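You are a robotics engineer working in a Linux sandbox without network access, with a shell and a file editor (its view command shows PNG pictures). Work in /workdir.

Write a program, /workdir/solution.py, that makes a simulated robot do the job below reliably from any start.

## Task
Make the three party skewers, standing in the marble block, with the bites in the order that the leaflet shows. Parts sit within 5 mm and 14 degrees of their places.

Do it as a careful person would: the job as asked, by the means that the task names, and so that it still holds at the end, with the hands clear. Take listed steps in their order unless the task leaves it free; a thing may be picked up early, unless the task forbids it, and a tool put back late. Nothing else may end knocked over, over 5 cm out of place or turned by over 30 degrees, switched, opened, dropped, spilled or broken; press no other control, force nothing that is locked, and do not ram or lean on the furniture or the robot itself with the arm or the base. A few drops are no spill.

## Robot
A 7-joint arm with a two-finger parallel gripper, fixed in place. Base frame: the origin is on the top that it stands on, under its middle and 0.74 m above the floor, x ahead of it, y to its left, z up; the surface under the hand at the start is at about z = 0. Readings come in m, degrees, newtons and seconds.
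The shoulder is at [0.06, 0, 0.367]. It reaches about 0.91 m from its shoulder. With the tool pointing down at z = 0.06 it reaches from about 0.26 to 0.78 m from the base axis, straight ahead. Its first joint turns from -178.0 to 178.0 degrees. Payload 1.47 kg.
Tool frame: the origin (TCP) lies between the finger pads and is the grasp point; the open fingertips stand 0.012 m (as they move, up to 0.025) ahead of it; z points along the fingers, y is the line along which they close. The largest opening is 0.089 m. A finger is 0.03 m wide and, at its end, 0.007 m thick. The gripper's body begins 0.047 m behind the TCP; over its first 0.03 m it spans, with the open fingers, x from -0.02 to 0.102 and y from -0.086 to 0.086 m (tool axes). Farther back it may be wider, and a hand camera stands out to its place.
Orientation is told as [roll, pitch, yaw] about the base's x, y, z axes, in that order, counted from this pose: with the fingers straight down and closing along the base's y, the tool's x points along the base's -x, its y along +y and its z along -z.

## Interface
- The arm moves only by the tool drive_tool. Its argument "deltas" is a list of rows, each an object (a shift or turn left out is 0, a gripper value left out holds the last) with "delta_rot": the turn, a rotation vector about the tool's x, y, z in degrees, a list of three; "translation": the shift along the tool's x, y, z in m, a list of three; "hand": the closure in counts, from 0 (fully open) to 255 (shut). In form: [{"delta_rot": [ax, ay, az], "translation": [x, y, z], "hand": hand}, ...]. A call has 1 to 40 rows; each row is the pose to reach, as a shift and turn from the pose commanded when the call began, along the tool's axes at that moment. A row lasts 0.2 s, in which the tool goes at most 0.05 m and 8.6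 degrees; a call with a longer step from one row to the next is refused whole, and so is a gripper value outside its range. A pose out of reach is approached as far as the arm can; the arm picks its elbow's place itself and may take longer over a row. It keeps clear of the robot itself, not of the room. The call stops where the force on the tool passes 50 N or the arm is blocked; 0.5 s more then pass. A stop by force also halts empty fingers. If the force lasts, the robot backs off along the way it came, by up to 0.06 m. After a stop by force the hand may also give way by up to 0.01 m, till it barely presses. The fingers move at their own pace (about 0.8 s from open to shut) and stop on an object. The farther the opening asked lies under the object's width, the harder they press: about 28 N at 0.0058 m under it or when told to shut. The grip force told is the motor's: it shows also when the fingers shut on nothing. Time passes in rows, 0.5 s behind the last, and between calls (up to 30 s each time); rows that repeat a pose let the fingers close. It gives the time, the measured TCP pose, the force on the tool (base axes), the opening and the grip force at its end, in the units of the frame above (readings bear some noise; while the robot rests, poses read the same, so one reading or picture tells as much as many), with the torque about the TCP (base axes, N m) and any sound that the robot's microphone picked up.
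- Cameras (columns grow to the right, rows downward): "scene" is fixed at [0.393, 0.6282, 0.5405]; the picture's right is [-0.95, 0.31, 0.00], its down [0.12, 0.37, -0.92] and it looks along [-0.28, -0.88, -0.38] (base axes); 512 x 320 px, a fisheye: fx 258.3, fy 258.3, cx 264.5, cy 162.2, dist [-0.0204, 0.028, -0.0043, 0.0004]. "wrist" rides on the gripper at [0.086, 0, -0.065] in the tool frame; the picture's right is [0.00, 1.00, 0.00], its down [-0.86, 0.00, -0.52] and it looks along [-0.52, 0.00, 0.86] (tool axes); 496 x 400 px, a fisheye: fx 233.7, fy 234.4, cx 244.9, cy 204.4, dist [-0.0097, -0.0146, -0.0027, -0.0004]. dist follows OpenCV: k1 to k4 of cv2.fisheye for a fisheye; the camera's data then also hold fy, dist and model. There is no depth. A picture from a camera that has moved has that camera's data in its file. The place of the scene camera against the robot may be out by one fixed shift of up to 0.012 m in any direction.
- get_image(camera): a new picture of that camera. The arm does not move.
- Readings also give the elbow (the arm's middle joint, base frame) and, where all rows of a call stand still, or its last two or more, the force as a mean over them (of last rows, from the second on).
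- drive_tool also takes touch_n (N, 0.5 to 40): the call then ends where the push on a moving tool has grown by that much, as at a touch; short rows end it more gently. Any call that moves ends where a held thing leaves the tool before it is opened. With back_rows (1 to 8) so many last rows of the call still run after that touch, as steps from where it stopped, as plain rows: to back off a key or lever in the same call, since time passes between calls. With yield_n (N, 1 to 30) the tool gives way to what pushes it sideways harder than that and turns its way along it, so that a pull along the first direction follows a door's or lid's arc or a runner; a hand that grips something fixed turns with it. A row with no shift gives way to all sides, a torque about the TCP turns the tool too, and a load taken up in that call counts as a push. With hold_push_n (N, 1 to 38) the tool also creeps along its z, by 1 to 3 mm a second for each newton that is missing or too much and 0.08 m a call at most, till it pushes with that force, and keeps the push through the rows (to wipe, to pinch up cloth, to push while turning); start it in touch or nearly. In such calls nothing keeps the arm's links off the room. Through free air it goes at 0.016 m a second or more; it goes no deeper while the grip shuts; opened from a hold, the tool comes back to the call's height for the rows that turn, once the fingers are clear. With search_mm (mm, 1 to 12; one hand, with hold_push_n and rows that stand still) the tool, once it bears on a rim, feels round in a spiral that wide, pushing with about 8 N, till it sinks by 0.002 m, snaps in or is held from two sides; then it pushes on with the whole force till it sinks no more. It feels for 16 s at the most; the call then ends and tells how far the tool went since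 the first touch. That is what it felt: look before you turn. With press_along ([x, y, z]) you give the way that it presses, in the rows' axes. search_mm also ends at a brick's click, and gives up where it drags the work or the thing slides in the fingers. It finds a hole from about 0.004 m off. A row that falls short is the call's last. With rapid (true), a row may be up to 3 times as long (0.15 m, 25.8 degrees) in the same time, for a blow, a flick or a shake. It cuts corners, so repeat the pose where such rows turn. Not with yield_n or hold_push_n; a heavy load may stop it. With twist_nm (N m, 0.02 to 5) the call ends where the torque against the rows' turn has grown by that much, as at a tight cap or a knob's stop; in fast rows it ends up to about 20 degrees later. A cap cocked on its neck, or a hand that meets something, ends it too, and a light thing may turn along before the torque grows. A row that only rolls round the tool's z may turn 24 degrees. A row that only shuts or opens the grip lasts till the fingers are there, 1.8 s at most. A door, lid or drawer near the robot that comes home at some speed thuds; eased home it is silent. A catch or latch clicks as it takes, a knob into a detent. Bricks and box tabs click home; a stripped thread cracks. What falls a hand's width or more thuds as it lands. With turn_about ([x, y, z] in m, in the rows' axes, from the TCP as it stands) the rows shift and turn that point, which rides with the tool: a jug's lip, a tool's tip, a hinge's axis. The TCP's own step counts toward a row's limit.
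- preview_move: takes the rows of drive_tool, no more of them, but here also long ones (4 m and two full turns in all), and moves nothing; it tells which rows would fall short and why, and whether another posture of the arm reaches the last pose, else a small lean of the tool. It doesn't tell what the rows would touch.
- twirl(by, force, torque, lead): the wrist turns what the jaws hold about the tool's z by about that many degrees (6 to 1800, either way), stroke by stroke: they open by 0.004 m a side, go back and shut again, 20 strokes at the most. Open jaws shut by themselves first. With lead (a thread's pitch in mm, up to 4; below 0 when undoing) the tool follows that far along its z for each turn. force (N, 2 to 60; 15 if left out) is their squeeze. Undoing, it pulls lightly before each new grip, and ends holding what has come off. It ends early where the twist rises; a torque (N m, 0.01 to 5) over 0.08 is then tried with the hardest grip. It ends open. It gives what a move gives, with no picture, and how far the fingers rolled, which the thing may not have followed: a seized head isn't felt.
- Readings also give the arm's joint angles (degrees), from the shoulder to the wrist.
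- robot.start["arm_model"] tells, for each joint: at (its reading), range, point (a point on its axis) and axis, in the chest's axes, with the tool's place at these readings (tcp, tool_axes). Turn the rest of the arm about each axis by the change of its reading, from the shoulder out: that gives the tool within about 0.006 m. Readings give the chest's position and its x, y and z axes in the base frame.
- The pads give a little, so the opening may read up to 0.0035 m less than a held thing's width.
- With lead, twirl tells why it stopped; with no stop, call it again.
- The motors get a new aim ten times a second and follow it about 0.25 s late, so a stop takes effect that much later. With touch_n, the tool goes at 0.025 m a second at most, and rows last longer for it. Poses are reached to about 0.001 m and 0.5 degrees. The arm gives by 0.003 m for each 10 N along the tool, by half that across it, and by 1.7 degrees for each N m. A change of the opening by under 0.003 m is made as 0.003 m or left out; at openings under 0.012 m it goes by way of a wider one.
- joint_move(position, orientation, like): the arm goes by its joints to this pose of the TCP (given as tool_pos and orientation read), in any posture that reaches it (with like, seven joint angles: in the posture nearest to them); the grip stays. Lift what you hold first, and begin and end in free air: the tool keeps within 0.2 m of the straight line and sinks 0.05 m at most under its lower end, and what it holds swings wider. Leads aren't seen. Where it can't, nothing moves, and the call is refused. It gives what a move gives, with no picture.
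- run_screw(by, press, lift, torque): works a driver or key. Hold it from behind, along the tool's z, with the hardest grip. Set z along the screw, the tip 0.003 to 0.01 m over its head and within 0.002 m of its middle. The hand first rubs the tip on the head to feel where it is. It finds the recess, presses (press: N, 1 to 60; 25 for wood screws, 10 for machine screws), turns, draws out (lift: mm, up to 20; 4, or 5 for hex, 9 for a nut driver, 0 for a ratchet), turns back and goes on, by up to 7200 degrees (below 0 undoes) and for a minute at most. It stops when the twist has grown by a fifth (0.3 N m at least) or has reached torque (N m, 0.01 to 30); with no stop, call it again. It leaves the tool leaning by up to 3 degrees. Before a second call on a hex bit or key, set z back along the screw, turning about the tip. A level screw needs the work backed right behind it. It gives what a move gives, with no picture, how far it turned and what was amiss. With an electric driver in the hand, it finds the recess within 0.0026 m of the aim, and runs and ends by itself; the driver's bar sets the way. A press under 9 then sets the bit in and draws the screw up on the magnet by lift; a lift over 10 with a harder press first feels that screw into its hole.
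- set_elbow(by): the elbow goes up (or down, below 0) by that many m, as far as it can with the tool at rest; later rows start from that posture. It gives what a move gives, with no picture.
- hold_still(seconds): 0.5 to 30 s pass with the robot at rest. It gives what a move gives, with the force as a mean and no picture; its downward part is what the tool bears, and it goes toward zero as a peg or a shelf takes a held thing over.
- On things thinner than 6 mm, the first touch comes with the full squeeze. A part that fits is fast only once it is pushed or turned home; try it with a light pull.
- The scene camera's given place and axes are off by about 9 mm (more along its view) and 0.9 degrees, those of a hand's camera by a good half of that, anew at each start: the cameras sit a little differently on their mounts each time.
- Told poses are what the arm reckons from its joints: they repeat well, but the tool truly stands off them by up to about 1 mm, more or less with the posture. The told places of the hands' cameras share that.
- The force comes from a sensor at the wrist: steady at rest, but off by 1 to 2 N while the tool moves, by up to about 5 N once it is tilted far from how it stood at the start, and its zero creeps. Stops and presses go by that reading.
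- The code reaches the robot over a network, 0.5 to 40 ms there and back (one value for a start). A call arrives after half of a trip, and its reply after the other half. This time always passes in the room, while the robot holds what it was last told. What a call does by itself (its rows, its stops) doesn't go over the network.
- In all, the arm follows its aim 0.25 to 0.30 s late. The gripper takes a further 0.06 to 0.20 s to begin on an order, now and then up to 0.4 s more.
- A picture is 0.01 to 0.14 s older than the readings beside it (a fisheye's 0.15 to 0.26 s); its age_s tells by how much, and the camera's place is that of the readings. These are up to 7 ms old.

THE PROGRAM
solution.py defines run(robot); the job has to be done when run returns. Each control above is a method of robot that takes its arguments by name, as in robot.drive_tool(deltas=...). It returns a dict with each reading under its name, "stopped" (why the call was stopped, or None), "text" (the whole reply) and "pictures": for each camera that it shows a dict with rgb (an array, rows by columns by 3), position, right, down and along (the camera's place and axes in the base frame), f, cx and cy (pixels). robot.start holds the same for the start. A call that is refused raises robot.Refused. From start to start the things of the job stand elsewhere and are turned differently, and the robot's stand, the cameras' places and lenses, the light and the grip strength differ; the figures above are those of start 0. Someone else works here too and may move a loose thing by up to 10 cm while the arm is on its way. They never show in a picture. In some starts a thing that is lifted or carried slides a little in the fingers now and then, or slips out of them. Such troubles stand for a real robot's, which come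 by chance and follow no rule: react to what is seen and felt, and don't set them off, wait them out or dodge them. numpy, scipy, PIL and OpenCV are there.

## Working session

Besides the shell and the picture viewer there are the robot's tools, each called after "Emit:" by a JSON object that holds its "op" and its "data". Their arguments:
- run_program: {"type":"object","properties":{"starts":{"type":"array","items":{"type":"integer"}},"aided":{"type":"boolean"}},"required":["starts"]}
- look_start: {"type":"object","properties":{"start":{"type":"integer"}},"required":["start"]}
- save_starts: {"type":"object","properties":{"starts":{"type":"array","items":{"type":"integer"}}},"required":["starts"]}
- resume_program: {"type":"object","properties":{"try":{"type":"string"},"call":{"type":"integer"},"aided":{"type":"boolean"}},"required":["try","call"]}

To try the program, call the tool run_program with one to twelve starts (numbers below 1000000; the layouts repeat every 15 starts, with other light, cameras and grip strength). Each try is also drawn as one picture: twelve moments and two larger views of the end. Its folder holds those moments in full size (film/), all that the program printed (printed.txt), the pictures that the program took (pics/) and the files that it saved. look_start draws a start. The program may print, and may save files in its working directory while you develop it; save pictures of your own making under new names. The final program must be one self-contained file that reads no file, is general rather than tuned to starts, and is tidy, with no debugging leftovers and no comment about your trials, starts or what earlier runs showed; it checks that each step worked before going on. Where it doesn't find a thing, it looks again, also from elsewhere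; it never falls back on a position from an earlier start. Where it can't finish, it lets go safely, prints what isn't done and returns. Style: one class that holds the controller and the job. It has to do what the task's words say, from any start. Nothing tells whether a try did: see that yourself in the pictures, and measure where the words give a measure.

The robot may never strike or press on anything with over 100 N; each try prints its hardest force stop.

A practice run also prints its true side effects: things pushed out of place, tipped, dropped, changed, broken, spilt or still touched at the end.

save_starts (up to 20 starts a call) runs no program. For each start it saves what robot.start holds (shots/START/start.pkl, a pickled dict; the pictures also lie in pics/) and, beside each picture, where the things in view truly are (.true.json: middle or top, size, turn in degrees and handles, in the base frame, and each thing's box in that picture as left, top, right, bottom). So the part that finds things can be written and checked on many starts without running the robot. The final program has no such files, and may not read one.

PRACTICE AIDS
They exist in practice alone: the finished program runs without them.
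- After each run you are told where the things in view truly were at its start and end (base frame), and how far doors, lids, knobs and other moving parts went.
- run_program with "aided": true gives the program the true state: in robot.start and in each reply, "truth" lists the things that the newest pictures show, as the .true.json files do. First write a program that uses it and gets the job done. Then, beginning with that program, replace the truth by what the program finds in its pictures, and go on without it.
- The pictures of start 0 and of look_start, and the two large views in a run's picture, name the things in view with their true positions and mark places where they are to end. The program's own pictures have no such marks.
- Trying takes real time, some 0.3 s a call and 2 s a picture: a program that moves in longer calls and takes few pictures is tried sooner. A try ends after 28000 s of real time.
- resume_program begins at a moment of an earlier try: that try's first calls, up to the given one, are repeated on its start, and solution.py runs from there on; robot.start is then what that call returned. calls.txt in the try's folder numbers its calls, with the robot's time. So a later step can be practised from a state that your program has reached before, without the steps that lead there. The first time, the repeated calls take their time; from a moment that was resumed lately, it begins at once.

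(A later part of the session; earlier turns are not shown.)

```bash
    def plan_place(self, kind, slot, grip, tilt):
        """Best attitude and posture for bringing a held thing down at a slot, and how low it can be led."""
        swings = np.arange(0, 360, 90 if kind == "cheddar" else 15)
        axes = self.block.frame @ attitude(swings, tilt)
        low, height = self.seat(kind, slot)[2], SIZES[kind][1]
        if kind != "pick" and abs(grip[0] + (grip[2] - PALM) * np.tan(np.radians(tilt))) < 0.03:
            low = max(low, PICK_TIP - (grip[2] - PALM - 0.006) / np.cos(np.radians(tilt)))
        top = (BLOCK_TOP if kind == "pick" else PICK_TIP) + 0.024 + height / 2
        for low in np.linspace(low, low if kind == "pick" else max(low, PICK_TIP - height), 3):
            cost, joints = self.rate(self.hole(slot) + UP * low - axes @ grip, axes, UP * (top - low),
                                     hand_spheres(SIZES[kind][0] + 0.012), slot)
            if cost.min() < 12:
                break
        cost += np.abs(wrap(swings - 90, 180)) / 20
        best = cost.argmin()
        return Record(cost=cost[best], axes=axes[best], joints=joints[best], low=low)

    def plan_grasp(self, thing, slot):
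        """The best way to take a thing from which it can go straight to its slot, or None."""
        kind, plans = thing.kind, []
        opening = 0.024 if kind == "pick" else SIZES[kind][0] + 0.014
        headings = np.arange(0, 360, 90 if kind == "cheddar" else 15)
        frames = [thing.frame] + ([] if kind == "pick" else [thing.frame @ turn(AHEAD, 180)])
        for tilt, penalty in (PICK_TILTS if kind == "pick" else BITE_TILTS).items():
            axes = np.concatenate([frame @ attitude(headings, tilt) for frame in frames])
            axes = axes[(axes[:, 2, 2] < -0.52) & (np.abs(axes[:, 2, 1]) < 0.14)]
            if len(axes) == 0 or any(plan.cost < penalty + 2 for plan in plans):
                continue
            grips = np.array([self.grip_point(thing, one) for one in axes])
            rise = -0.06 * axes[:, :, 2]
            cost, joints = self.rate(thing.centre - np.einsum("nij,nj->ni", axes, grips), axes, rise, hand_spheres(opening), thing)
            if np.isfinite(cost).any():
                place = self.plan_place(kind, slot, grips[cost.argmin()], tilt)
                cost += place.cost + penalty + np.abs(joints - place.joints).max(1) / 150
                plans += [Record(cost=cost[k], axes=axes[k], grip=grips[k], joints=joints[k], tilt=tilt,
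                                 opening=opening, rise=rise[k]) for k in np.flatnonzero(np.isfinite(cost))]
        return min(plans, key=lambda plan: plan.cost, default=None)

    def load_spheres(self):
        """Spheres round the hand and what it holds, in tool axes."""
        spheres, held = hand_spheres(self.opening), self.held
        if held is None:
            return spheres
        if held.kind == "pick":
            return np.vstack([spheres, [(*(held.grip + held.in_hand[:, 2] * h), 0.009) for h in np.arange(-0.061, 0, 0.015)]])
        return np.vstack([spheres, [*held.grip, SIZES[held.kind][0] / 2]])

    def route(self, goal):
        """Postures that lead to `goal` through free air, or None."""
        spheres, obstacles = self.load_spheres(), self.obstacles()
        ends = np.array([self.joints, goal])
        tcp, axes, _, _ = self.forward(ends)
        end_gaps = self.clearance(ends, spheres, obstacles)
        stops = [ends[0], ends[1]]
        for end in (0, 1):
            comfort = self.shoulder * FLAT + compass(heading_of(tcp[end] - self.shoulder)) * 0.38 + UP * tcp[end, 2]
            places = np.array([(1 - pull) * tcp[end] + pull * comfort + UP * min(lift, 0.35 - tcp[end, 2])
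                               for lift, pull in ((0.05, 0), (0.1, 0), (0.16, 0), (0.03, 0.3), (0.1, 0.3), (0.16, 0.5), (0.25, 1))])
            joints, reached = self.inverse(places, np.tile(axes[end], (len(places), 1, 1)), np.tile(ends[end], (len(places), 1)))
            stops += list(joints[reached])
        middle = ends.mean(0) * [1, 0, 0, 0, 0, 0, 1]
        stops += [middle + [0, lean, 0, bend, 0, 180 + lean - bend, 0] for lean, bend in ((5, 140), (-10, 130), (-5, 115))]
        stops = np.array(stops)
        effort = np.abs(stops[:, None] - stops).max(2) + 20
        checked = set()
        while True:
            way = self.cheapest(effort)
            legs = [leg for leg in zip(way, way[1:]) if leg not in checked] if way else []
            if not legs:
                return way and list(stops[way[1:]])
            for a, b in legs:
                path = np.linspace(stops[a], stops[b], int(np.abs(stops[b] - stops[a]).max() / 1.5) + 2)
                places = self.forward(path)[0]
                wanted = np.min([gap - 0.002 + 0.1 * length(places - end) for gap, end in zip(end_gaps, tcp)], 0)
                gaps = self.clearance(path, spheres, obstacles)
                lack = (np.minimum(wanted, 0.025) - gaps).max()
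                unfit = lack > 0.012 or gaps.min() < min(0.006, end_gaps.min() - 0.002)
                effort[a, b] += np.inf if unfit else 2e4 * max(lack, 0)
                checked.add((a, b))

    @staticmethod
    def cheapest(effort):
        """The cheapest chain of stops from stop 0 to stop 1."""
        _, before = dijkstra(effort, indices=0, return_predecessors=True)
        way = [1]
        while before[way[0]] >= 0:
            way.insert(0, before[way[0]])
        return way if way[0] == 0 else None

    # Motion

    def read(self, reply):
        self.stopped = reply.get("stopped")
        self.tcp = np.array(reply["tool_pos"])
        self.axes = Rotation.from_euler("xyz", reply["orientation"], degrees=True).as_matrix() @ TOOL_DOWN
        self.joints = np.array(reply["joint angles"])
        self.opening = reply["grip_width"]

    def feel_grip(self):
        """Raise a setback if the fingers have closed to where the held thing should keep them from."""
        if self.held and self.opening < max(SQUEEZES[self.held.kind] + 0.0007, 0.002):
            kind, self.held, self.last_contact = self.held.kind, None, self.tcp + self.axes @ self.held.grip
            raise Setback(f"the {kind} is not in the fingers")

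    def false_alarm(self):
        """Whether the last move was stopped for a lost load that is still there."""
        if not self.stopped or "left the tool" not in self.stopped:
            return False
        self.aim, self.aim_axes = self.tcp, self.axes
        self.read(self.robot.hold_still(seconds=1.0))
        self.feel_grip()
        return True

    def drive(self, tcp, axes=None, step=0.02, **stops):
        """Move along a straight line and tell whether the end was reached."""
        axes = self.aim_axes if axes is None else axes
        for _ in range(4):
            shift = self.aim_axes.T @ (tcp - self.aim)
            spin = Rotation.from_matrix(self.aim_axes.T @ axes).as_rotvec(degrees=True)
            count = int(np.clip(np.ceil(max(length(shift) / step, length(spin) / 6)), 1, 39))
            rows = [{"translation": (shift * k / count).tolist(), "delta_rot": (spin * k / count).tolist()}
                    for k in range(1, count + 1)]
            self.read(self.robot.drive_tool(deltas=rows + rows[-1:], **stops))
            if not self.false_alarm():
                break
        arrived = not self.stopped and length(self.tcp - tcp) < 0.004
        part = 1 if arrived else np.clip((self.tcp - self.aim) @ (tcp - self.aim) / (shift @ shift + 1e-12), 0, 1)
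        self.aim = self.aim + part * (tcp - self.aim)
        self.aim_axes = self.aim_axes @ Rotation.from_rotvec(part * spin, degrees=True).as_matrix()
        if length(self.aim - self.tcp) > 0.004:
            self.aim, self.aim_axes = self.tcp, self.axes
        self.feel_grip()
        return arrived

    def set_opening(self, width):
        counts = int(np.clip(round(255 * (1 - width / FULL_OPENING)), 0, 255))
        self.read(self.robot.drive_tool(deltas=[{"hand": counts}]))

    def swing(self, joints):
        """One leg by the joints; a leg that the robot refuses is done in shorter parts."""
        (tcp,), (axes,), _, _ = self.forward(joints[None])
        orientation = Rotation.from_matrix(axes @ TOOL_DOWN).as_euler("xyz", degrees=True)
        try:
            for _ in range(4):
                self.read(self.robot.joint_move(position=tcp.tolist(), orientation=orientation.tolist(), like=joints.tolist()))
                if not self.false_alarm():
                    break
        except self.robot.Refused:
            if np.abs(joints - self.joints).max() > 30:
                self.swing((self.joints + joints) / 2)
                self.swing(joints)
            elif not self.drive(tcp, axes):
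                raise Setback("the arm does not get there")
            return
        if self.stopped or length(self.tcp - tcp) > 0.01:
            self.aim, self.aim_axes = self.tcp, self.axes
            raise Setback(self.stopped or "the arm fell short")
        self.aim, self.aim_axes = tcp, axes
        self.feel_grip()

    def travel(self, goal):
        """Go to a posture round all that is known to stand in the way."""
        stops = self.route(goal)
        if not stops:
            raise Setback("there is no free way")
        for joints in stops:
            self.swing(joints)
EOF
cat > p3.py <<'EOF'

    # Looking

    def view_of(self, picture):
        spheres = self.load_spheres()
        spheres = spheres[(spheres[:, 0] < 0.04) | (spheres[:, 2] > 0)][:None if self.hide_load else -1]
        return make_view(picture, self.mount, np.c_[self.tcp + spheres[:, :3] @ self.axes.T, spheres[:, 3]])

    def look(self):
        self.read(self.robot.hold_still(seconds=0.5))
        self.feel_grip()
        return self.view_of(self.robot.get_image(camera="wrist")["pictures"]["wrist"])

    def look_at(self, point, distance, headings, tilts, lowest=0.0):
        """A picture of a point from the handiest of the given sides, or None if the arm reaches none."""
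        axes = np.concatenate([attitude(np.array(headings, float), tilt) for tilt in tilts])
        tcp = point - axes @ (CAMERA_IN_TOOL + distance * CAMERA_SIGHT)
        tcp[:, 2] = np.maximum(tcp[:, 2], lowest)
        cost, joints = self.rate(tcp, axes, np.zeros(3), self.load_spheres())
        cost += np.abs(joints - self.joints).max(1) / 100 + np.repeat(np.arange(len(tilts)), len(headings))
        for best in cost.argsort()[:4]:
            if np.isfinite(cost[best]) and self.route(joints[best]):
                self.travel(joints[best])
                return self.look()
        return None

    def block_heading(self):
        return heading_of(self.block.frame[:, 0])

    def set_block(self, block):
        """Note the block's place, its first hole on the left as the leaflet shows it."""
        about_face = self.leaflet and block.frame[:, 0] @ self.leaflet.frame[:, 0] < 0
        self.block = Record(kind="block", centre=block.centre * FLAT, frame=block.frame @ turn(UP, 180 if about_face else 0))

    def find_kit(self):
        """Find the block and both trays, turning round on the spot if need be; the leaflet stands behind them."""
        view, spot = self.look(), self.aim * FLAT + UP * SURVEY_HEIGHT
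        self.drive(spot)
        for swing in (0, 120, 240, 60, 180, 300):
            if swing:
                view = self.look_at(spot * FLAT, 0.4, heading_of(-self.axes[:, 1]) + swing + np.array([0, -20, 20]), (10,), SURVEY_HEIGHT) or view
            block = find_block(view, view.eye + 0.3 * view.axes[:, 2], 0.4)
            if block.support < 0.3:
                continue
            self.set_block(block)
            sides = self.block_heading() + swing + np.array([90, -90, 75, -75, 105, -105])
            view = self.look_at(self.block.centre, 0.4, sides, (20, 10), SURVEY_HEIGHT - 0.01) or view
            block = find_block(view, block.centre, 0.3)
            self.trays = find_trays(view, block) if block.support > 0.45 else []
            if len(self.trays) == 2:
                middle, row = (self.trays[0].centre + self.trays[1].centre) / 2, self.trays[1].centre - self.trays[0].centre
                frame = turn(UP, heading_of(row * np.sign(np.cross(row, middle)[2])))
                self.leaflet = Record(kind="leaflet", centre=middle + frame @ [0, 0.175, 0.003], frame=frame)
                self.white = np.mean([tray.colour for tray in self.trays], 0)
                self.keep_out = [box(tray.centre, TRAY_HALF + UP * PICK_TIP, tray.frame) for tray in self.trays]
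                self.set_block(block)
                return view
        raise Setback("the block and the trays are not in sight")

    def calibrate(self, overview):
        """Learn how the camera sits on the hand by viewing the block from several sides."""
        views, sightings = [], []
        for side, tilt, distance in ((None, 0, 0), (270, 0, 0.2), (270, 35, 0.17), (180, 15, 0.2), (90, 0, 0.2), (90, -25, 0.2), (0, 15, 0.2)):
            view = overview if side is None else self.look_at(
                self.block.centre + UP * BLOCK_TOP, distance, self.block_heading() + side + np.array([0, -20, 20, -35, 35]), (tilt, tilt + 12))
            block = view and find_block(view, self.block.centre, 0.12)
            if block and block.support > 0.45:
                self.set_block(block)
                views.append(view)
                sightings.append(Record(kind="block", centre=block.centre, frame=self.block.frame))
        if len(views) < 4:
            raise Setback("the block is not seen from enough sides")
        rough, _, _ = solve_mount(views, sightings)
        views = [mounted(view, rough) for view in views]
        sightings = [fit([view], fit([view], Record(kind="block", centre=block.centre * FLAT, frame=block.frame), on_table(0.015, 2)),
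                         on_table(0.002, 1, 0.003)) for view, block in zip(views, sightings)]
        fine, block, misses = solve_mount(views, sightings)
        if np.sum(misses < 0.8) < max(4, len(views) - 1):
            raise Setback("the views of the block disagree")
        self.mount = self.mount + rough + fine
        self.set_block(block)
        return mounted(overview, rough + fine)

    def read_leaflet(self, overview):
        views, costs = [overview], 0
        for side, distance in ((-90, 0.22), (-70, 0.19), (-110, 0.19), (-90, 0.28)):
            panel = self.leaflet.centre + self.leaflet.frame @ turn(AHEAD, LEAFLET_SLOPE) @ [0.05, 0.075, 0]
            view = self.look_at(panel, distance, heading_of(self.leaflet.frame[:, 0]) + side + np.array([0, -15, 15, -30, 30]), (-20, -10))
            if view is None:
                continue
            views.append(view)
            leaflet = max((fit(views, Record(**{**vars(self.leaflet), "centre": self.leaflet.centre + self.leaflet.frame[:, 0] * shift}),
                               on_table(0.03, 7)) for shift in (-0.03, 0, 0.03)), key=lambda sheet: sheet.support)
            leaflet = fit(views, leaflet, on_table(0.01, 2, 0.004))
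            seen = read_recipe(view, leaflet) if leaflet.support > 0.55 else None
            if seen is not None:
                self.leaflet, costs = leaflet, costs + seen
                recipe, lead = best_recipe(costs)
                if recipe and lead > 0.025:
                    return recipe
        raise Setback("the leaflet cannot be read")

    def resting(self, view, spot, kind):
        """An upright bite where the line of sight through a spot first meets something to stand on."""
        for floor in self.floors() + [box([0, 0, 0], [9, 9, 0])]:
            top = floor[1][2]
            centre = view.eye + (spot - view.eye) * (top + SIZES[kind][1] / 2 - view.eye[2]) / (spot - view.eye)[2]
            if distance_from([floor], centre * FLAT) <= 0:
                return Record(kind=kind, centre=centre, frame=np.eye(3), floor=top)

    def find_bites(self, view, reach):
        """The bites that a picture shows, apart from those on the skewers and on the leaflet."""
        screens, found = self.fixtures() + self.skewer_boxes(), []
        screens += [box(pick.centre, [0.007, 0.007, PICK_LENGTH / 2], pick.frame) for pick in self.loose if pick.kind == "pick"]
        for spot in find_spots(view, reach):
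            if distance_from(screens, np.linspace(spot, view.eye, 80)).min() < 0.003:
                continue
            misfits, guesses = colour_misfit(view, spot, self.white), []
            for kind in (kind for kind in misfits if misfits[kind] < min(5, min(misfits.values()) + 2.5)):
                bite = fit([view], self.resting(view, spot, kind), on_table(0.008, 45 if kind == "cheddar" else 0))
                bite.likeness = bite.support - 0.05 * colour_misfit(view, bite.centre + UP * 0.005, self.white)[kind]
                guesses.append(bite)
            best = max(guesses, key=lambda bite: bite.likeness, default=None)
            if best and best.likeness > 0.42:
                found.append(best)
        return found

    def note_bites(self, view, reach=0.25):
        for bite in self.find_bites(view, reach):
            if all(length((bite.centre - known.centre) * FLAT) > 0.018 for known in self.loose):
                self.loose.append(bite)

    def note_picks(self, view):
        for socket in (-1, 0, 1):
            centre = self.holder.centre + self.holder.frame[:, 0] * HOLDER_PITCH * socket + UP * (TRAY_FLOOR + PICK_LENGTH / 2)
            pick = fit([view], Record(kind="pick", centre=centre, frame=np.eye(3), floor=TRAY_FLOOR), on_table(0.006))
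            if pick.support > 0.31 and all(length(pick.centre - known.centre) > 0.018 for known in self.loose):
                self.loose.append(pick)

    def look_at_holder(self):
        across = heading_of(self.holder.frame[:, 1]) + np.array([0, 180, -25, 25, 155, 205])
        return self.look_at(self.holder.centre + UP * 0.04, 0.24, across, (5, -10, 15), PICK_TIP + 0.04)

    def take_stock(self):
        """Find the holder and all that lies on the trays."""
        views = [self.look_at(tray.centre, 0.32, ALL_SIDES, (20, 30, 10), PICK_TIP + 0.05) for tray in self.trays]
        if None in views:
            raise Setback("a tray cannot be viewed")
        self.trays = [fit([view], fit([view], tray, on_table(0.03, 4)), on_table(0.005, 1)) for view, tray in zip(views, self.trays)]
        holder = find_holder(views, self.trays)
        if holder.support < 0.4:
            raise Setback("the picks' holder is not in sight")
        self.holder, self.loose = holder, []
        view = self.look_at_holder()
        if view:
            self.holder = fit(views + [view], holder, on_table(0.005, 2))
            self.note_picks(view)
        for view in views:
            self.note_bites(view)
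        for kind in SIZES:
            self.search(kind)
        self.keep_out = []

    def survey(self):
        overview = self.calibrate(self.find_kit())
        self.recipe = self.read_leaflet(overview)
        self.take_stock()

    def lacking(self, kind):
        """How many things of a kind are neither on a skewer nor known to lie somewhere."""
        known = sum(self.skewers, []) + [thing.kind for thing in self.loose]
        return (3 if kind == "pick" else 2) - known.count(kind)

    def search(self, kind):
        """Look over the table for what is lacking of a kind, outward from where it was last."""
        last = self.block.centre if self.last_contact is None else self.last_contact * FLAT
        places = [self.leaflet.centre * FLAT + self.leaflet.frame @ [right, back, 0]
                  for right in (-0.52, -0.27, 0, 0.27, 0.5) for back in (-0.42, -0.18, 0.03)]
        places = [place for place in places if distance_from(self.fixtures(), place + UP * 0.05) > 0.02]
        for place in [last] + sorted(places, key=lambda place: length(place - last)):
            if self.lacking(kind) <= 0:
                return
            if kind == "pick":
                view = self.look_at_holder()
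                if view:
                    self.note_picks(view)
            else:
                view = self.look_at(place, 0.32, ALL_SIDES, (20, 30, 10, 0, 45), PICK_TIP + 0.05)
                if view:
                    self.note_bites(view)

    def find_block_again(self):
        """Find the block from above after it has been moved, and measure it from two sides."""
        self.keep_out = [box(self.block.centre, BLOCK_HALF + [0.1, 0.1, PICK_TIP], self.block.frame)]
        self.drive(self.aim * FLAT + UP * max(self.aim[2], 0.31 if self.held and self.held.kind == "pick" else 0.23))
        view = self.look_at(self.block.centre, 0.36, ALL_SIDES, (20, 10), self.aim[2])
        block = view and find_block(view, self.block.centre, 0.2)
        if not block or block.support < 0.33:
            raise Setback("the block is not in sight")
        self.set_block(block)
        self.keep_out = []
        views = [self.look_at(self.block.centre + UP * BLOCK_TOP, 0.25, self.block_heading() + side + np.array([0, -20, 20]), (0, 10, 20))
                 for side in (90, -90)]
        self.set_block(fit([view] + [view for view in views if view], self.block, on_table(0.006, 2)))

    def block_stays(self, view):
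        """Whether a picture shows the block where it is thought to be."""
        block = fit([view], self.block, on_table(0.008, 3), pull=0.06)
        return block.support > 0.28 and length(block.centre - self.block.centre) < 0.0045

    def sees_in_place(self, kind, slot):
        """Look at a skewer from the side, and tell whether the next thing for it is on its seat."""
        for sides in ([90, -90, 60, -60, 120, -120], [60, -60, 45, -45], [120, -120, 135, -135]):
            view = self.look_at(self.hole(slot) + UP * 0.07, 0.22, self.block_heading() + np.array(sides), (-15, -5, 5))
            if view and not self.block_stays(view):
                self.find_block_again()
            elif view:
                thing = Record(kind=kind, centre=self.seat(kind, slot), frame=self.block.frame)
                thing = fit([view], thing, on_table(0.003, 20 if kind == "cheddar" else 0, 0.003))
                if thing.support > (0.31 if kind == "pick" else 0.42):
                    return True
        return False

    # Handling

    def forget(self, thing):
        self.loose = [other for other in self.loose if other is not thing]

    def confirm(self, thing, views, reach):
        """Measure a thing anew; if the newest picture does not show it, it has to be searched for."""
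        found = fit(views, thing, on_table(reach, 10 if thing.kind == "cheddar" else 0))
        if fit(views[-1:], found, on_table(0.0015)).support < (0.27 if thing.kind == "pick" else 0.33):
            self.forget(thing)
            self.last_contact = thing.centre
            raise Setback(f"the {thing.kind} is not where it was")
        thing.centre, thing.frame = found.centre, found.frame

    def take(self, kind, slot):
        self.search(kind)
        thing = min((thing for thing in self.loose if thing.kind == kind), default=None,
                    key=lambda thing: length(thing.centre - self.block.centre) + 0.1 * max(self.attempt - 2, 0) * self.random.random())
        if thing is None:
            raise Setback(f"no {kind} is in sight")
        view = self.look_at_holder() if kind == "pick" else self.look_at(thing.centre, 0.2, ALL_SIDES, (25, 15, 35, 0, 50))
        views = [view] if view else []
        if view:
            self.confirm(thing, views, 0.006)
            self.note_bites(view, 0.12)
        plan = self.plan_grasp(thing, slot)
        if plan is None:
            raise Setback(f"the {kind} cannot be reached")
        self.set_opening(plan.opening)
        self.travel(plan.joints)
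        views.append(self.look())
        self.confirm(thing, views, 0.004)
        goal = thing.centre - plan.axes @ plan.grip
        if not self.drive(goal, step=0.006, touch_n=4):
            if length(self.tcp - goal) > 0.003:
                self.drive(goal + plan.rise)
                raise Setback(f"the fingers touched something on the way to the {kind}")
            self.drive(self.aim + UP * 0.001)
        try:
            self.confirm(thing, views + [self.look()], 0.002)
            self.set_opening(SQUEEZES[kind])
            self.forget(thing)
            thing.grip, thing.tilt = self.axes.T @ (thing.centre - self.tcp) * [1, 0, 1], plan.tilt
            thing.in_hand, self.held = attitude(0, plan.tilt).T, thing
            self.feel_grip()
        except Setback:
            self.set_opening(plan.opening)
            self.drive(goal + plan.rise)
            raise
        self.drive(self.aim + (UP * 0.04 if kind == "pick" else plan.rise), step=0.012)

    def check_load(self, view):
        """Measure how far the held thing has slid up or down in the fingers."""
        held, sideways = self.held, np.r_[0.001 * self.axes[:, 1], 0, 0, 0]
        held.centre, held.frame = self.tcp + self.axes @ held.grip, self.axes @ held.in_hand
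        for slide in (0.009, 0.025):
            found = fit([view], held, [np.r_[UP * slide, 0, 0, 0], sideways], pull=0.03)
            if found.support > (0.22 if held.kind == "pick" else 0.3):
                return found.centre[2] - held.centre[2]
        return 0.0

    def place(self, slot):
        """Stand the held pick in its hole or thread the held bite, feeling for the way in, and let go."""
        held, kind = self.held, self.held.kind
        plan = self.plan_place(kind, slot, held.grip, held.tilt)
        if not np.isfinite(plan.cost):
            raise Setback(f"the {kind} cannot be brought to its place")
        self.travel(plan.joints)
        view = self.look()
        if not self.block_stays(view):
            self.find_block_again()
            raise Setback("the block has been moved")
        held.grip = held.grip + plan.axes.T @ UP * self.check_load(view)
        entry = (BLOCK_TOP if kind == "pick" else PICK_TIP) + SIZES[kind][1] / 2
        over = self.hole(slot) - plan.axes @ held.grip
        ways = np.array([np.cross(plan.axes[:, 1], UP), plan.axes[:, 1]]) * (0.0014 if kind == "pick" else 0.0026)
        for probe in PROBES:
            spot = over + probe @ ways
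            self.drive(spot + UP * (entry + 0.008))
            self.drive(spot + UP * (plan.low - (0.005 if kind == "pick" else 0)), step=0.005, touch_n=3)
            depth = entry - (self.tcp - over)[2]
            if depth > 0.013:
                break
            self.drive(spot + UP * (entry + 0.008))
        else:
            raise Setback(f"the {kind} does not go in")
        view = self.look()
        if not self.block_stays(view) or (kind != "pick" and self.check_load(view) > max(depth - 0.013, 0.008)):
            raise Setback(f"the {kind} is not seen to be in")
        self.held, self.last_contact = None, self.hole(slot)
        self.set_opening(0.024 if kind == "pick" else SIZES[kind][0] + 0.012)
        self.rise()

    def rise(self):
        """Go straight up till the fingers and their load are over the picks' tips, if they are near the block."""
        spheres = self.load_spheres()
        lack = PICK_TIP + 0.012 - (self.tcp[2] + spheres[:, :3] @ self.axes[2] - spheres[:, 3]).min()
        if self.held and self.held.kind == "pick":
            lack -= PICK_TIP - BLOCK_TOP - 0.012
        if lack > 0 and self.block and length((self.tcp - self.block.centre) * FLAT) < 0.13:
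            self.drive(self.aim + UP * lack)

    # The job

    def do_step(self, kind, slot):
        """Bring one thing to its place, taking the step up again after each setback."""
        for self.attempt in range(ATTEMPTS):
            try:
                if self.held is None:
                    self.take(kind, slot)
                self.place(slot)
            except Setback as setback:
                print(f"Setback: {setback}")
            try:
                self.rise()
                if self.held is None and self.last_contact is not None and length((self.last_contact - self.hole(slot)) * FLAT) < 0.03:
                    if self.sees_in_place(kind, slot):
                        self.skewers[slot].append(kind)
                        self.last_contact = None
                        return True
            except Setback as setback:
                print(f"Setback: {setback}")
        return False

    def work(self):
        for self.attempt in range(4):
            try:
                self.survey()
                break
            except Setback as setback:
                print(f"Setback: {setback}")
        else:
            print("Not done: the things for the job were not found.")
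            return
        orders = [("pick", *order) for order in self.recipe]
        for layer, slot in product(range(5), range(3)):
            if len(self.skewers[slot]) == layer:
                self.do_step(orders[slot][layer], slot)
        self.attempt = 0
        self.look_at(self.block.centre, 0.4, ALL_SIDES, (20, 10), 0.3)
        for slot, order in enumerate(orders):
            missing = order[len(self.skewers[slot]):]
            print(f"Skewer {slot + 1}: " + (f"not done, it lacks {', '.join(missing)}" if missing else ", ".join(order[1:])))
EOF
python - <<'EOF'
s=open('/workdir/dev/p3.py').read()
s=s.replace('''        spheres = self.load_spheres()
        spheres = spheres[(spheres[:, 0] < 0.04) | (spheres[:, 2] > 0)][:None if self.hide_load else -1]
''','''        spheres = hand_spheres(self.opening)
        spheres = spheres[spheres[:, 0] < 0.04]
''')
open('/workdir/dev/p3.py','w').write(s)
EOF
cat > tail.py <<'EOF'


def run(robot):
    SkewerMaker(robot).work()
EOF
cat > tail_dev.py <<'EOF'


import pickle, time, builtins, sys, traceback
OUT=open('out.txt','w')
def note(*a): builtins.print(*a, file=OUT, flush=True)
def print(*a): builtins.print(*a); note('>>', *a)
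np.set_printoptions(precision=4, suppress=True, linewidth=200)
NAMES={'cheddar cube':'cheddar','salami chunk':'salami','cucumber chunk':'cucumber','pierced tomato':'tomato','mozzarella pearl':'mozzarella','queen olive':'olive','party pick':'pick','marble block':'block'}
mm=lambda v: np.round(np.array(v)*1000,1)
_fit=fit
def fit(views, thing, leeway, pull=0.01):
    f=_fit(views, thing, leeway, pull); who=sys._getframe(1).f_code.co_name
    if who in ('confirm','check_load','block_stays','sees_in_place','note_picks','find_block_again','take_stock'):
        T=[t for t in getattr(views[-1],'truth',None) or [] if NAMES.get(t['name'])==thing.kind]
        t=min(T,key=lambda t:length(t['centre']-f.centre),default=None)
        note('    fit',who,thing.kind,len(views),'sup %.2f'%f.support,'shift',mm(f.centre-thing.centre),*(['err',mm(f.centre-t['centre']+UP*0.016*(thing.kind=='block')),t['tilt']] if t else []))
    return f
_solve=solve_mount
def solve_mount(*a):
    r=_solve(*a); note('  mount',mm(r[0][:3]),np.degrees(r[0][3:]).round(2),r[2].round(2)); return r
class Spy:
    def __init__(self, robot): self._r=robot; self.truth=None; self.calls=0
    def __getattr__(self, name):
        f=getattr(self._r,name)
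        if name in('start','Refused'): return f
        def call(**k):
            try: r=f(**k)
            except self._r.Refused as e:
                note('   !! REFUSED',name,e,k if name=='joint_move' else ''); raise
            self.calls+=1
            if name=='get_image': self.truth=r.get('truth'); self.pic=r['pictures']['wrist']
            elif 'tool_pos' in r:
                self.last={a:b for a,b in r.items() if a not in('pictures','truth')}
                heard=[l for l in r['text'].split('\n') if 'heard' in l]
                if heard or r.get('stopped'): note('   !!',self.calls,r['clock'],(r.get('stopped') or '')[:60],heard,r['tool_pos'],r['ft_force'],r['grip_width'],r['gripper_force'])
            return r
        return call
class Logged(SkewerMaker):
    def look(self):
        v=SkewerMaker.look(self); v.truth=self.robot.truth; f=sys._getframe(1)
        if f.f_code.co_name=='look_at': f=f.f_back
        if f.f_code.co_name.startswith('<'): f=f.f_back
        pic=dict(self.robot.pic); pic['rgb']=cv2.imencode('.png',pic['rgb'])[1]
        cp=lambda r: r and Record(**vars(r))
        self.log.append(dict(tag=f.f_code.co_name,pic=pic,truth=v.truth,last=self.robot.last,mount=self.mount,white=self.white,block=cp(self.block),held=cp(self.held),leaflet=cp(self.leaflet),holder=cp(self.holder),trays=self.trays,loose=[cp(t) for t in self.loose],skewers=[list(s) for s in self.skewers],call=self.robot.calls))
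        note('  look',len(self.log)-1,f.f_code.co_name,'call',self.robot.calls,'t',self.robot.last['clock'],'J',self.joints.round())
        return v
    def plan_grasp(self, thing, *a):
        p=SkewerMaker.plan_grasp(self, thing, *a); note('  plan',thing.kind,thing.centre,p and (p.tilt,round(float(p.cost),1))); return p
    def note_bites(self, view, *a):
        n=len(self.loose); SkewerMaker.note_bites(self, view, *a)
        for b in self.loose[n:]:
            T=[t for t in view.truth or [] if NAMES.get(t['name'])==b.kind]; t=min(T,key=lambda t:length(t['centre']-b.centre),default=None)
            note('    new',b.kind,b.centre,'like %.2f'%b.likeness,'err',t and mm(b.centre-t['centre']))
    def do_step(self, kind, slot):
        note('STEP',kind,slot); return SkewerMaker.do_step(self, kind, slot)
def run(robot):
    m=Logged(Spy(robot)); m.log=[]
    try: m.work()
    except Exception: note(traceback.format_exc()); raise
    finally: pickle.dump(m.log, open('log.pkl','wb')); note('END',m.robot.last['clock'],'cpu',time.process_time())
EOF
cat > mk.sh <<'EOF'
#!/bin/sh
cd /workdir/dev; cat p0.py > /tmp/s.py; echo >> /tmp/s.py; cat p1.py p2.py p3.py ${1:-tail.py} >> /tmp/s.py; python -m py_compile /tmp/s.py && cp /tmp/s.py /workdir/solution.py; wc -l /workdir/solution.py
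EOF
chmod +x mk.sh; ./mk.sh tail_dev.py; python -m pyflakes /workdir/solution.py 2>&1 | head
```

```text
1157 /workdir/solution.py
python3.13: No module named pyflakes
```

Emit:
{"op": "run_program", "data": {"starts": [0,4], "aided": true}}

```text
start 0: the program ran to its end; ended at 580 s after 443 calls; force stops 0; side effects: none; picture: runs/018_start0/film.png
truly, at the start (base frame, m): marble block middle [0.284, 0.358, 0.016], turned -101.0 degrees; party pick middle [0.389, 0.677, 0.074], turned -88.0 degrees; cucumber chunk middle [0.221, 0.612, 0.012], turned -88.0 degrees; mozzarella pearl middle [0.25, 0.082, 0.015], turned -89.0 degrees; pierced tomato middle [0.251, 0.016, 0.016], turned -89.0 degrees; queen olive middle [0.249, 0.148, 0.015], turned -89.0 degrees; party pick middle [0.391, 0.617, 0.074], turned -88.0 degrees; salami chunk middle [0.223, 0.546, 0.012], turned -88.0 degrees; cheddar cube middle [0.219, 0.677, 0.014], turned -88.0 degrees; cucumber chunk middle [0.308, 0.548, 0.012], turned -88.0 degrees; pierced tomato middle [0.339, 0.149, 0.016], turned -89.0 degrees; party pick middle [0.393, 0.557, 0.074], turned -88.0 degrees; cheddar cube middle [0.306, 0.614, 0.014], turned -88.0 degrees; salami chunk middle [0.304, 0.68, 0.012], turned -88.0 degrees; mozzarella pearl middle [0.341, 0.017, 0.015], turned -89.0 degrees; queen olive middle [0.34, 0.083, 0.015], turned -89.0 degrees
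truly, at the end (base frame, m): marble block middle [0.284, 0.358, 0.016], turned -101.0 degrees; cucumber chunk middle [0.284, 0.358, 0.092], turned -82.0 degrees; mozzarella pearl middle [0.297, 0.427, 0.075], turned -158.0 degrees; pierced tomato middle [0.284, 0.358, 0.112], turned -100.0 degrees; queen olive middle [0.297, 0.427, 0.12], turned -129.0 degrees; salami chunk middle [0.284, 0.358, 0.056], turned 12.0 degrees; cheddar cube middle [0.285, 0.358, 0.074], turned -11.0 degrees; cucumber chunk middle [0.298, 0.427, 0.056], turned -68.0 degrees; pierced tomato middle [0.297, 0.427, 0.098], turned -39.0 degrees; cheddar cube middle [0.271, 0.288, 0.058], turned -11.0 degrees; salami chunk middle [0.271, 0.289, 0.076], turned -52.0 degrees; mozzarella pearl middle [0.271, 0.289, 0.095], turned -53.0 degrees; queen olive middle [0.271, 0.289, 0.117], turned -54.0 degrees; party skewers leaflet middle [0.559, 0.354, 0.133], turned -93.0 degrees; pick tray middle [0.291, 0.614, 0.009], turned -88.0 degrees; bite tray middle [0.295, 0.082, 0.006], turned -89.0 degrees
Skewer 1: cucumber, mozzarella, tomato, olive
Skewer 2: salami, cheddar, cucumber, tomato
Skewer 3: cheddar, salami, mozzarella, olive

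start 4: the program ran to its end; ended at 573 s after 437 calls; force stops 0; side effects: none; picture: runs/018_start4/film.png
truly, at the start (base frame, m): marble block middle [0.452, -0.052, 0.016], turned -73.0 degrees; party pick middle [0.296, 0.246, 0.074], turned -40.0 degrees; cucumber chunk middle [0.232, 0.077, 0.012], turned -40.0 degrees; mozzarella pearl middle [0.606, -0.273, 0.015], turned -40.0 degrees; pierced tomato middle [0.656, -0.316, 0.016], turned -40.0 degrees; queen olive middle [0.555, -0.231, 0.015], turned -40.0 degrees; party pick middle [0.342, 0.207, 0.074], turned -40.0 degrees; salami chunk middle [0.283, 0.035, 0.012], turned -40.0 degrees; cheddar cube middle [0.182, 0.12, 0.014], turned -40.0 degrees; cucumber chunk middle [0.337, 0.1, 0.012], turned -40.0 degrees; pierced tomato middle [0.614, -0.162, 0.016], turned -40.0 degrees; party pick middle [0.388, 0.169, 0.074], turned -40.0 degrees; cheddar cube middle [0.287, 0.142, 0.014], turned -40.0 degrees; salami chunk middle [0.236, 0.185, 0.012], turned -40.0 degrees; mozzarella pearl middle [0.714, -0.247, 0.015], turned -40.0 degrees; queen olive middle [0.664, -0.205, 0.015], turned -40.0 degrees
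truly, at the end (base frame, m): marble block middle [0.452, -0.052, 0.016], turned -73.0 degrees; cucumber chunk middle [0.452, -0.051, 0.092], turned -53.0 degrees; mozzarella pearl middle [0.432, 0.016, 0.075], turned -148.0 degrees; pierced tomato middle [0.453, -0.052, 0.112], turned 4.0 degrees; queen olive middle [0.432, 0.015, 0.12], turned -38.0 degrees; party pick middle [0.452, -0.052, 0.078], turned -128.0 degrees; salami chunk middle [0.452, -0.051, 0.056], turned 25.0 degrees; cheddar cube middle [0.452, -0.051, 0.074], turned -73.0 degrees; cucumber chunk middle [0.432, 0.015, 0.056], turned -84.0 degrees; pierced tomato middle [0.432, 0.015, 0.098], turned -55.0 degrees; party pick middle [0.431, 0.015, 0.078], turned -19.0 degrees; cheddar cube middle [0.472, -0.119, 0.058], turned -73.0 degrees; salami chunk middle [0.474, -0.119, 0.076], turned -172.0 degrees; mozzarella pearl middle [0.474, -0.118, 0.095], turned 10.0 degrees; queen olive middle [0.473, -0.118, 0.117], turned -84.0 degrees; party skewers leaflet middle [0.653, 0.141, 0.133], turned -43.0 degrees
Skewer 1: cucumber, mozzarella, tomato, olive
Skewer 2: salami, cheddar, cucumber, tomato
Skewer 3: cheddar, salami, mozzarella, olive
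```

View /workdir/runs/018_start4/film.png

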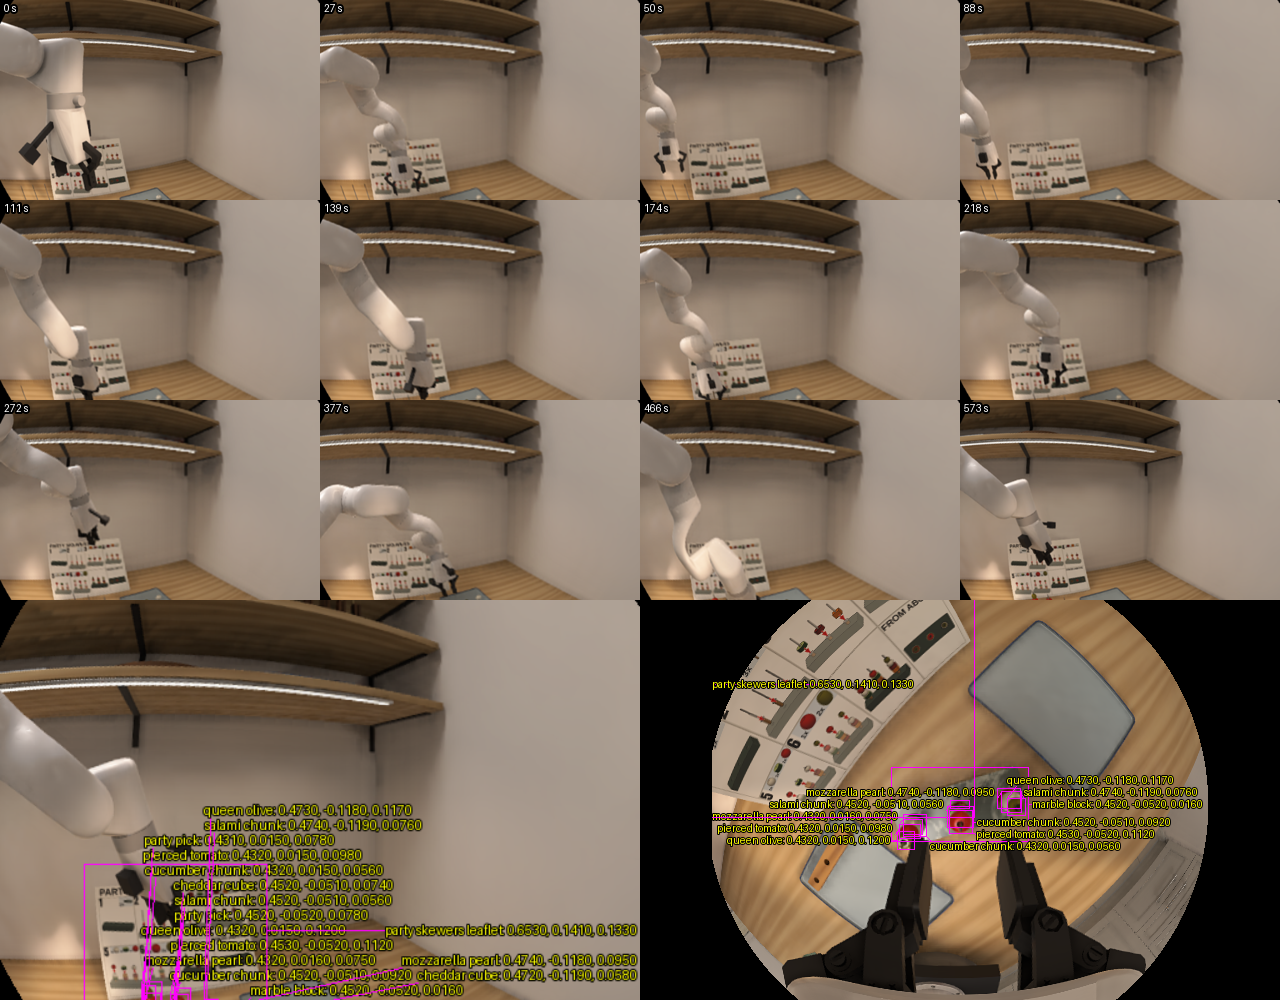

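```bash
cd /workdir; head -90 runs/018_start4/out.txt | cut -c1-170; grep -h '!!\|>>\|END' runs/018_start*/out.txt | cut -c1-190
```

```text
  look 0 find_kit call 2 t 1.0 J [-49. -32.   6. 142.   3.  70. 135.]
  look 1 find_kit call 6 t 6.3 J [ -2.  -4.   0. 121. -11.  80. 150.]
  look 2 calibrate call 9 t 10.8 J [ -6.   6.  -3. 146.   1.  28. 118.]
  look 3 calibrate call 12 t 13.9 J [ 12.  32.  -3. 116. -25.  61. 154.]
  look 4 calibrate call 15 t 21.6 J [ -19.    7.    6.  145.   29.   30. -111.]
  look 5 calibrate call 18 t 25.1 J [ -6.  10.   1. 141.  -0.  29. -57.]
  look 6 calibrate call 21 t 28.1 J [ 10.  26.  -2. 119. -20.  55. -31.]
  look 7 calibrate call 24 t 32.3 J [ -2.   4.  -6. 153. -36.  12.  65.]
  mount [-3.7  1.3  7.3] [ 0.14 -0.08  0.41] [0.15 0.44 0.42 0.52 0.26 0.53 0.3 ]
  mount [0.1 0.2 0.2] [ 0.04 -0.    0.26] [0.09 0.3  0.45 0.41 0.21 0.48 0.25]
  look 8 read_leaflet call 28 t 37.1 J [ -8.  27.   2. 109.  28.  44.  80.]
  look 9 take_stock call 32 t 41.0 J [-14.  40.  -3.  79. -19.  68. 112.]
  look 10 take_stock call 35 t 44.6 J [ 42. -23.   2. 157. -15.  61. 144.]
    fit take_stock tray 1 sup 0.79 shift [-0.3  1.2  0. ]
    fit take_stock tray 1 sup 0.79 shift [ 0. -0.  0.]
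    fit take_stock tray 1 sup 0.79 shift [ 6.4 -9.5  0. ]
    fit take_stock tray 1 sup 0.79 shift [ 0.1 -0.   0. ]
  look 11 look_at_holder call 38 t 49.6 J [ 40.   8.  -1. 130.  -2.  51.  -9.]
    fit take_stock holder 3 sup 0.62 shift [0.6 0.2 0. ]
    fit note_picks pick 1 sup 0.55 shift [-0.5  0.2  0. ] err [0.1 0.1 0. ] 0
    fit note_picks pick 1 sup 0.62 shift [-0.5  0.8  0. ] err [0.8 2.  0. ] 0
    fit note_picks pick 1 sup 0.56 shift [-1. -0.  0.] err [1.  1.5 0. ] 0
    new tomato [ 0.6574 -0.3153  0.0155] like 0.84 err [ 1.4  0.7 -0.5]
    new mozzarella [ 0.607  -0.2723  0.015 ] like 0.66 err [1.  0.7 0. ]
    new mozzarella [ 0.7161 -0.2466  0.015 ] like 0.63 err [2.1 0.4 0. ]
    new olive [ 0.557  -0.2291  0.0145] like 0.81 err [ 2.   1.9 -0.5]
    new olive [ 0.6657 -0.2041  0.0145] like 0.78 err [ 1.7  0.9 -0.5]
    new tomato [ 0.6157 -0.1612  0.0155] like 0.80 err [ 1.7  0.8 -0.5]
    new salami [0.2831 0.036  0.012 ] like 0.79 err [0.1 1.  0. ]
    new cucumber [0.233  0.0785 0.012 ] like 0.71 err [1.  1.5 0. ]
    new cucumber [0.3384 0.1002 0.012 ] like 0.72 err [1.4 0.2 0. ]
    new cheddar [0.1826 0.1215 0.014 ] like 0.73 err [0.6 1.5 0. ]
    new cheddar [0.2883 0.143  0.014 ] like 0.70 err [1.3 1.  0. ]
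    new salami [0.2382 0.1863 0.012 ] like 0.74 err [2.2 1.3 0. ]
STEP pick 0
  look 12 look_at_holder call 41 t 53.8 J [ 39.  -6.  -2. 151.   2.  30. -14.]
    fit confirm pick 1 sup 0.57 shift [0.2 0.7 0. ] err [0.3 0.7 0. ] 0
    fit confirm pick 1 sup 0.54 shift [ 0.2 -0.2  0. ] err [0.5 0.5 0. ] 0
  plan pick [0.3883 0.1697 0.074 ] (0, 0.3)
  look 13 take call 46 t 60.5 J [ 28.  -5.  -1. 148.  -0.  37.  27.]
    fit confirm pick 2 sup 0.60 shift [ 0. -0.  0.] err [0.3 0.7 0. ] 0
    fit confirm pick 1 sup 0.64 shift [0.3 0.1 0. ] err [0.7 0.8 0. ] 0
  look 14 take call 49 t 65.7 J [ 28.   5.  -1. 150.   0.  25.  27.]
    fit confirm pick 3 sup 0.60 shift [0.2 0.2 0. ] err [0.6 0.9 0. ] 0
    fit confirm pick 1 sup 0.61 shift [0.3 0.1 0. ] err [0.9 1.  0. ] 0
  look 15 place call 55 t 73.5 J [ 10.  -3.  -8. 148.  -0.  36. -14.]
    fit block_stays block 1 sup 0.60 shift [-0.4 -0.4  0. ] err [1.3 0.6 0. ] 0
    fit check_load pick 1 sup 0.48 shift [-0.1  0.2 -2.5] err [ 0.8  0.8 -0.4] 0
   !! 57 77.0 stopped in row 9: the force on the tool changed by as much a [] [0.4343, 0.0163, 0.1364] [0.3, -0.5, 0.4] 0.0036 25.7
  look 16 place call 59 t 78.0 J [ 10.   5.  -8. 149.   2.  26. -15.]
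    fit block_stays block 1 sup 0.64 shift [-0.5  0.2  0. ] err [1.2 1.2 0. ] 0
  look 17 sees_in_place call 65 t 84.3 J [ 15.  12.  -3. 127. -10.  54. -28.]
    fit block_stays block 1 sup 0.66 shift [ 0.  -0.1  0. ] err [1.7 1.  0. ] 0
    fit sees_in_place pick 1 sup 0.53 shift [-1.  -0.   0.1] err [1.4 1.2 0.1] 0
STEP pick 1
  look 18 look_at_holder call 69 t 87.7 J [ 35.  -6.   2. 151.   2.  30. -14.]
    fit confirm pick 1 sup 0.60 shift [0.1 0.1 0. ] err [0.9 2.  0. ] 0
    fit confirm pick 1 sup 0.60 shift [0.  0.2 0. ] err [1.  2.2 0. ] 0
  plan pick [0.3429 0.209  0.074 ] (0, 0.3)
  look 19 take call 74 t 93.1 J [ 38.  -9.  -2. 152.  -1.  36. -68.]
    fit confirm pick 2 sup 0.60 shift [-0.2 -0.1  0. ] err [0.7 1.9 0. ] 0
    fit confirm pick 1 sup 0.59 shift [ 0.1 -0.1  0. ] err [0.8 1.8 0. ] 0
  look 20 take call 77 t 97.5 J [ 38.   2.  -2. 154.  -0.  24. -68.]
    fit confirm pick 3 sup 0.56 shift [-0.3 -0.3  0. ] err [0.4 1.6 0. ] 0
    fit confirm pick 1 sup 0.56 shift [-0.2 -0.2  0. ] err [0.3 1.4 0. ] 0
  look 21 place call 83 t 105.4 J [  2.   1.  -9. 143.   0.  36. -24.]
    fit block_stays block 1 sup 0.61 shift [ 0.5 -0.6  0. ] err [2.2 0.4 0. ] 0
    fit check_load pick 1 sup 0.46 shift [ 0.  -0.   0.7] err [1.  0.  0.3] 0
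   !! 85 109.5 stopped in row 9: the force on the tool changed by as much a [] [0.4541, -0.0512, 0.1338] [0.0, -0.2, 0.4] 0.0036 25.2
  look 22 place call 87 t 110.6 J [  1.   9.  -8. 144.   3.  28. -26.]
    fit block_stays block 1 sup 0.60 shift [ 0. -0.  0.] err [1.7 1.  0. ] 0
  look 23 sees_in_place call 92 t 115.5 J [  7.  14.  -4. 125. -12.  54. -35.]
    fit block_stays block 1 sup 0.64 shift [0.5 0.2 0. ] err [2.2 1.2 0. ] 0
    fit sees_in_place pick 1 sup 0.56 shift [-0.3 -0.3  0.3] err [1.4 0.7 0.3] 0
STEP pick 2
  look 24 look_at_holder call 95 t 118.1 J [ 35.  -6.   2. 151.   2.  30. -14.]
    fit confirm pick 1 sup 0.59 shift [0.5 0.5 0. ] err [1.5 2.  0. ] 0
    fit confirm pick 1 sup 0.59 shift [ 0. -0.  0.] err [1.5 2.  0. ] 0
  plan pick [0.2975 0.248  0.074 ] (0, 0.4)
  look 25 take call 100 t 125.2 J [ 44. -10.   3. 153.   1.  37. 136.]
    fit confirm pick 2 sup 0.52 shift [-0.5 -0.2  0. ] err [1.  1.8 0. ] 0
    fit confirm pick 1 sup 0.47 shift [-0.1 -0.7  0. ] err [0.9 1.2 0. ] 0
  look 26 take call 103 t 129.5 J [ 43.   1.   3. 155.   0.  24. 136.]
    fit confirm pick 3 sup 0.52 shift [ 0.1 -0.1  0. ] err [1.  1.7 0. ] 0
    fit confirm pick 1 sup 0.54 shift [ 0.  -0.9  0. ] err [1.  0.8 0. ] 0
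  look 27 place call 109 t 136.9 J [-13.   6.  -2. 136.   1.  37. 147.]
    fit block_stays block 1 sup 0.56 shift [ 0.  -0.3  0. ] err [1.7 0.8 0. ] 0
    fit check_load pick 1 sup 0.44 shift [-0.1  0.2 -0.6] err [ 1.4  0.2 -0.6] 0
   !! 111 141.2 stopped in row 9: the force on the tool changed by as much a [] [0.4744, -0.1187, 0.1335] [0.1, -0.2, 0.2] 0.0036 25.6
  look 28 place call 113 t 142.2 J [-13.  13.  -3. 137.   2.  30. 146.]
   !! 54 71.8 stopped in row 9: the force on the tool changed by as much a [] [0.2972, 0.4271, 0.1342] [0.1, -0.6, -0.4] 0.0036 25.5
   !! 82 105.3 stopped in row 8: the force on the tool changed by as much a [] [0.2838, 0.3581, 0.1337] [0.1, 0.4, -0.4] 0.0036 25.7
   !! 109 139.0 stopped in row 8: the force on the tool changed by as much a [] [0.2739, 0.2881, 0.1333] [0.4, 0.1, 0.4] 0.0041 25.2
   !! 191 247.5 stopped in row 23: the force on the tool changed by as much  [] [0.2755, 0.2875, 0.0786] [0.2, 0.0, 1.2] 0.0228 8.1
   !! 243 322.8 stopped in row 20: the force on the tool changed by as much  [] [0.2885, 0.3576, 0.0946] [0.5, 0.4, 0.8] 0.0228 7.9
   !! 352 460.0 stopped in row 16: the force on the tool changed by as much  [] [0.2749, 0.2878, 0.1152] [0.4, 0.3, 0.9] 0.0248 7.0
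   !! 432 568.8 stopped in row 12: the force on the tool changed by as much  [] [0.2751, 0.2885, 0.1368] [0.4, -0.1, 1.1] 0.0196 7.1
>> Skewer 1: cucumber, mozzarella, tomato, olive
>> Skewer 2: salami, cheddar, cucumber, tomato
>> Skewer 3: cheddar, salami, mozzarella, olive
END 579.5 cpu 38.313979529
   !! 57 77.0 stopped in row 9: the force on the tool changed by as much a [] [0.4343, 0.0163, 0.1364] [0.3, -0.5, 0.4] 0.0036 25.7
   !! 85 109.5 stopped in row 9: the force on the tool changed by as much a [] [0.4541, -0.0512, 0.1338] [0.0, -0.2, 0.4] 0.0036 25.2
   !! 111 141.2 stopped in row 9: the force on the tool changed by as much a [] [0.4744, -0.1187, 0.1335] [0.1, -0.2, 0.2] 0.0036 25.6
   !! 190 248.4 stopped in row 23: the force on the tool changed by as much  [] [0.4778, -0.1167, 0.0808] [0.2, -0.1, 0.6] 0.0228 8.4
   !! 215 280.8 stopped in row 20: the force on the tool changed by as much  [] [0.4358, 0.0196, 0.0944] [0.3, -0.2, 0.4] 0.0252 8.1
>> Skewer 1: cucumber, mozzarella, tomato, olive
>> Skewer 2: salami, cheddar, cucumber, tomato
>> Skewer 3: cheddar, salami, mozzarella, olive
END 572.8 cpu 39.588526906
```

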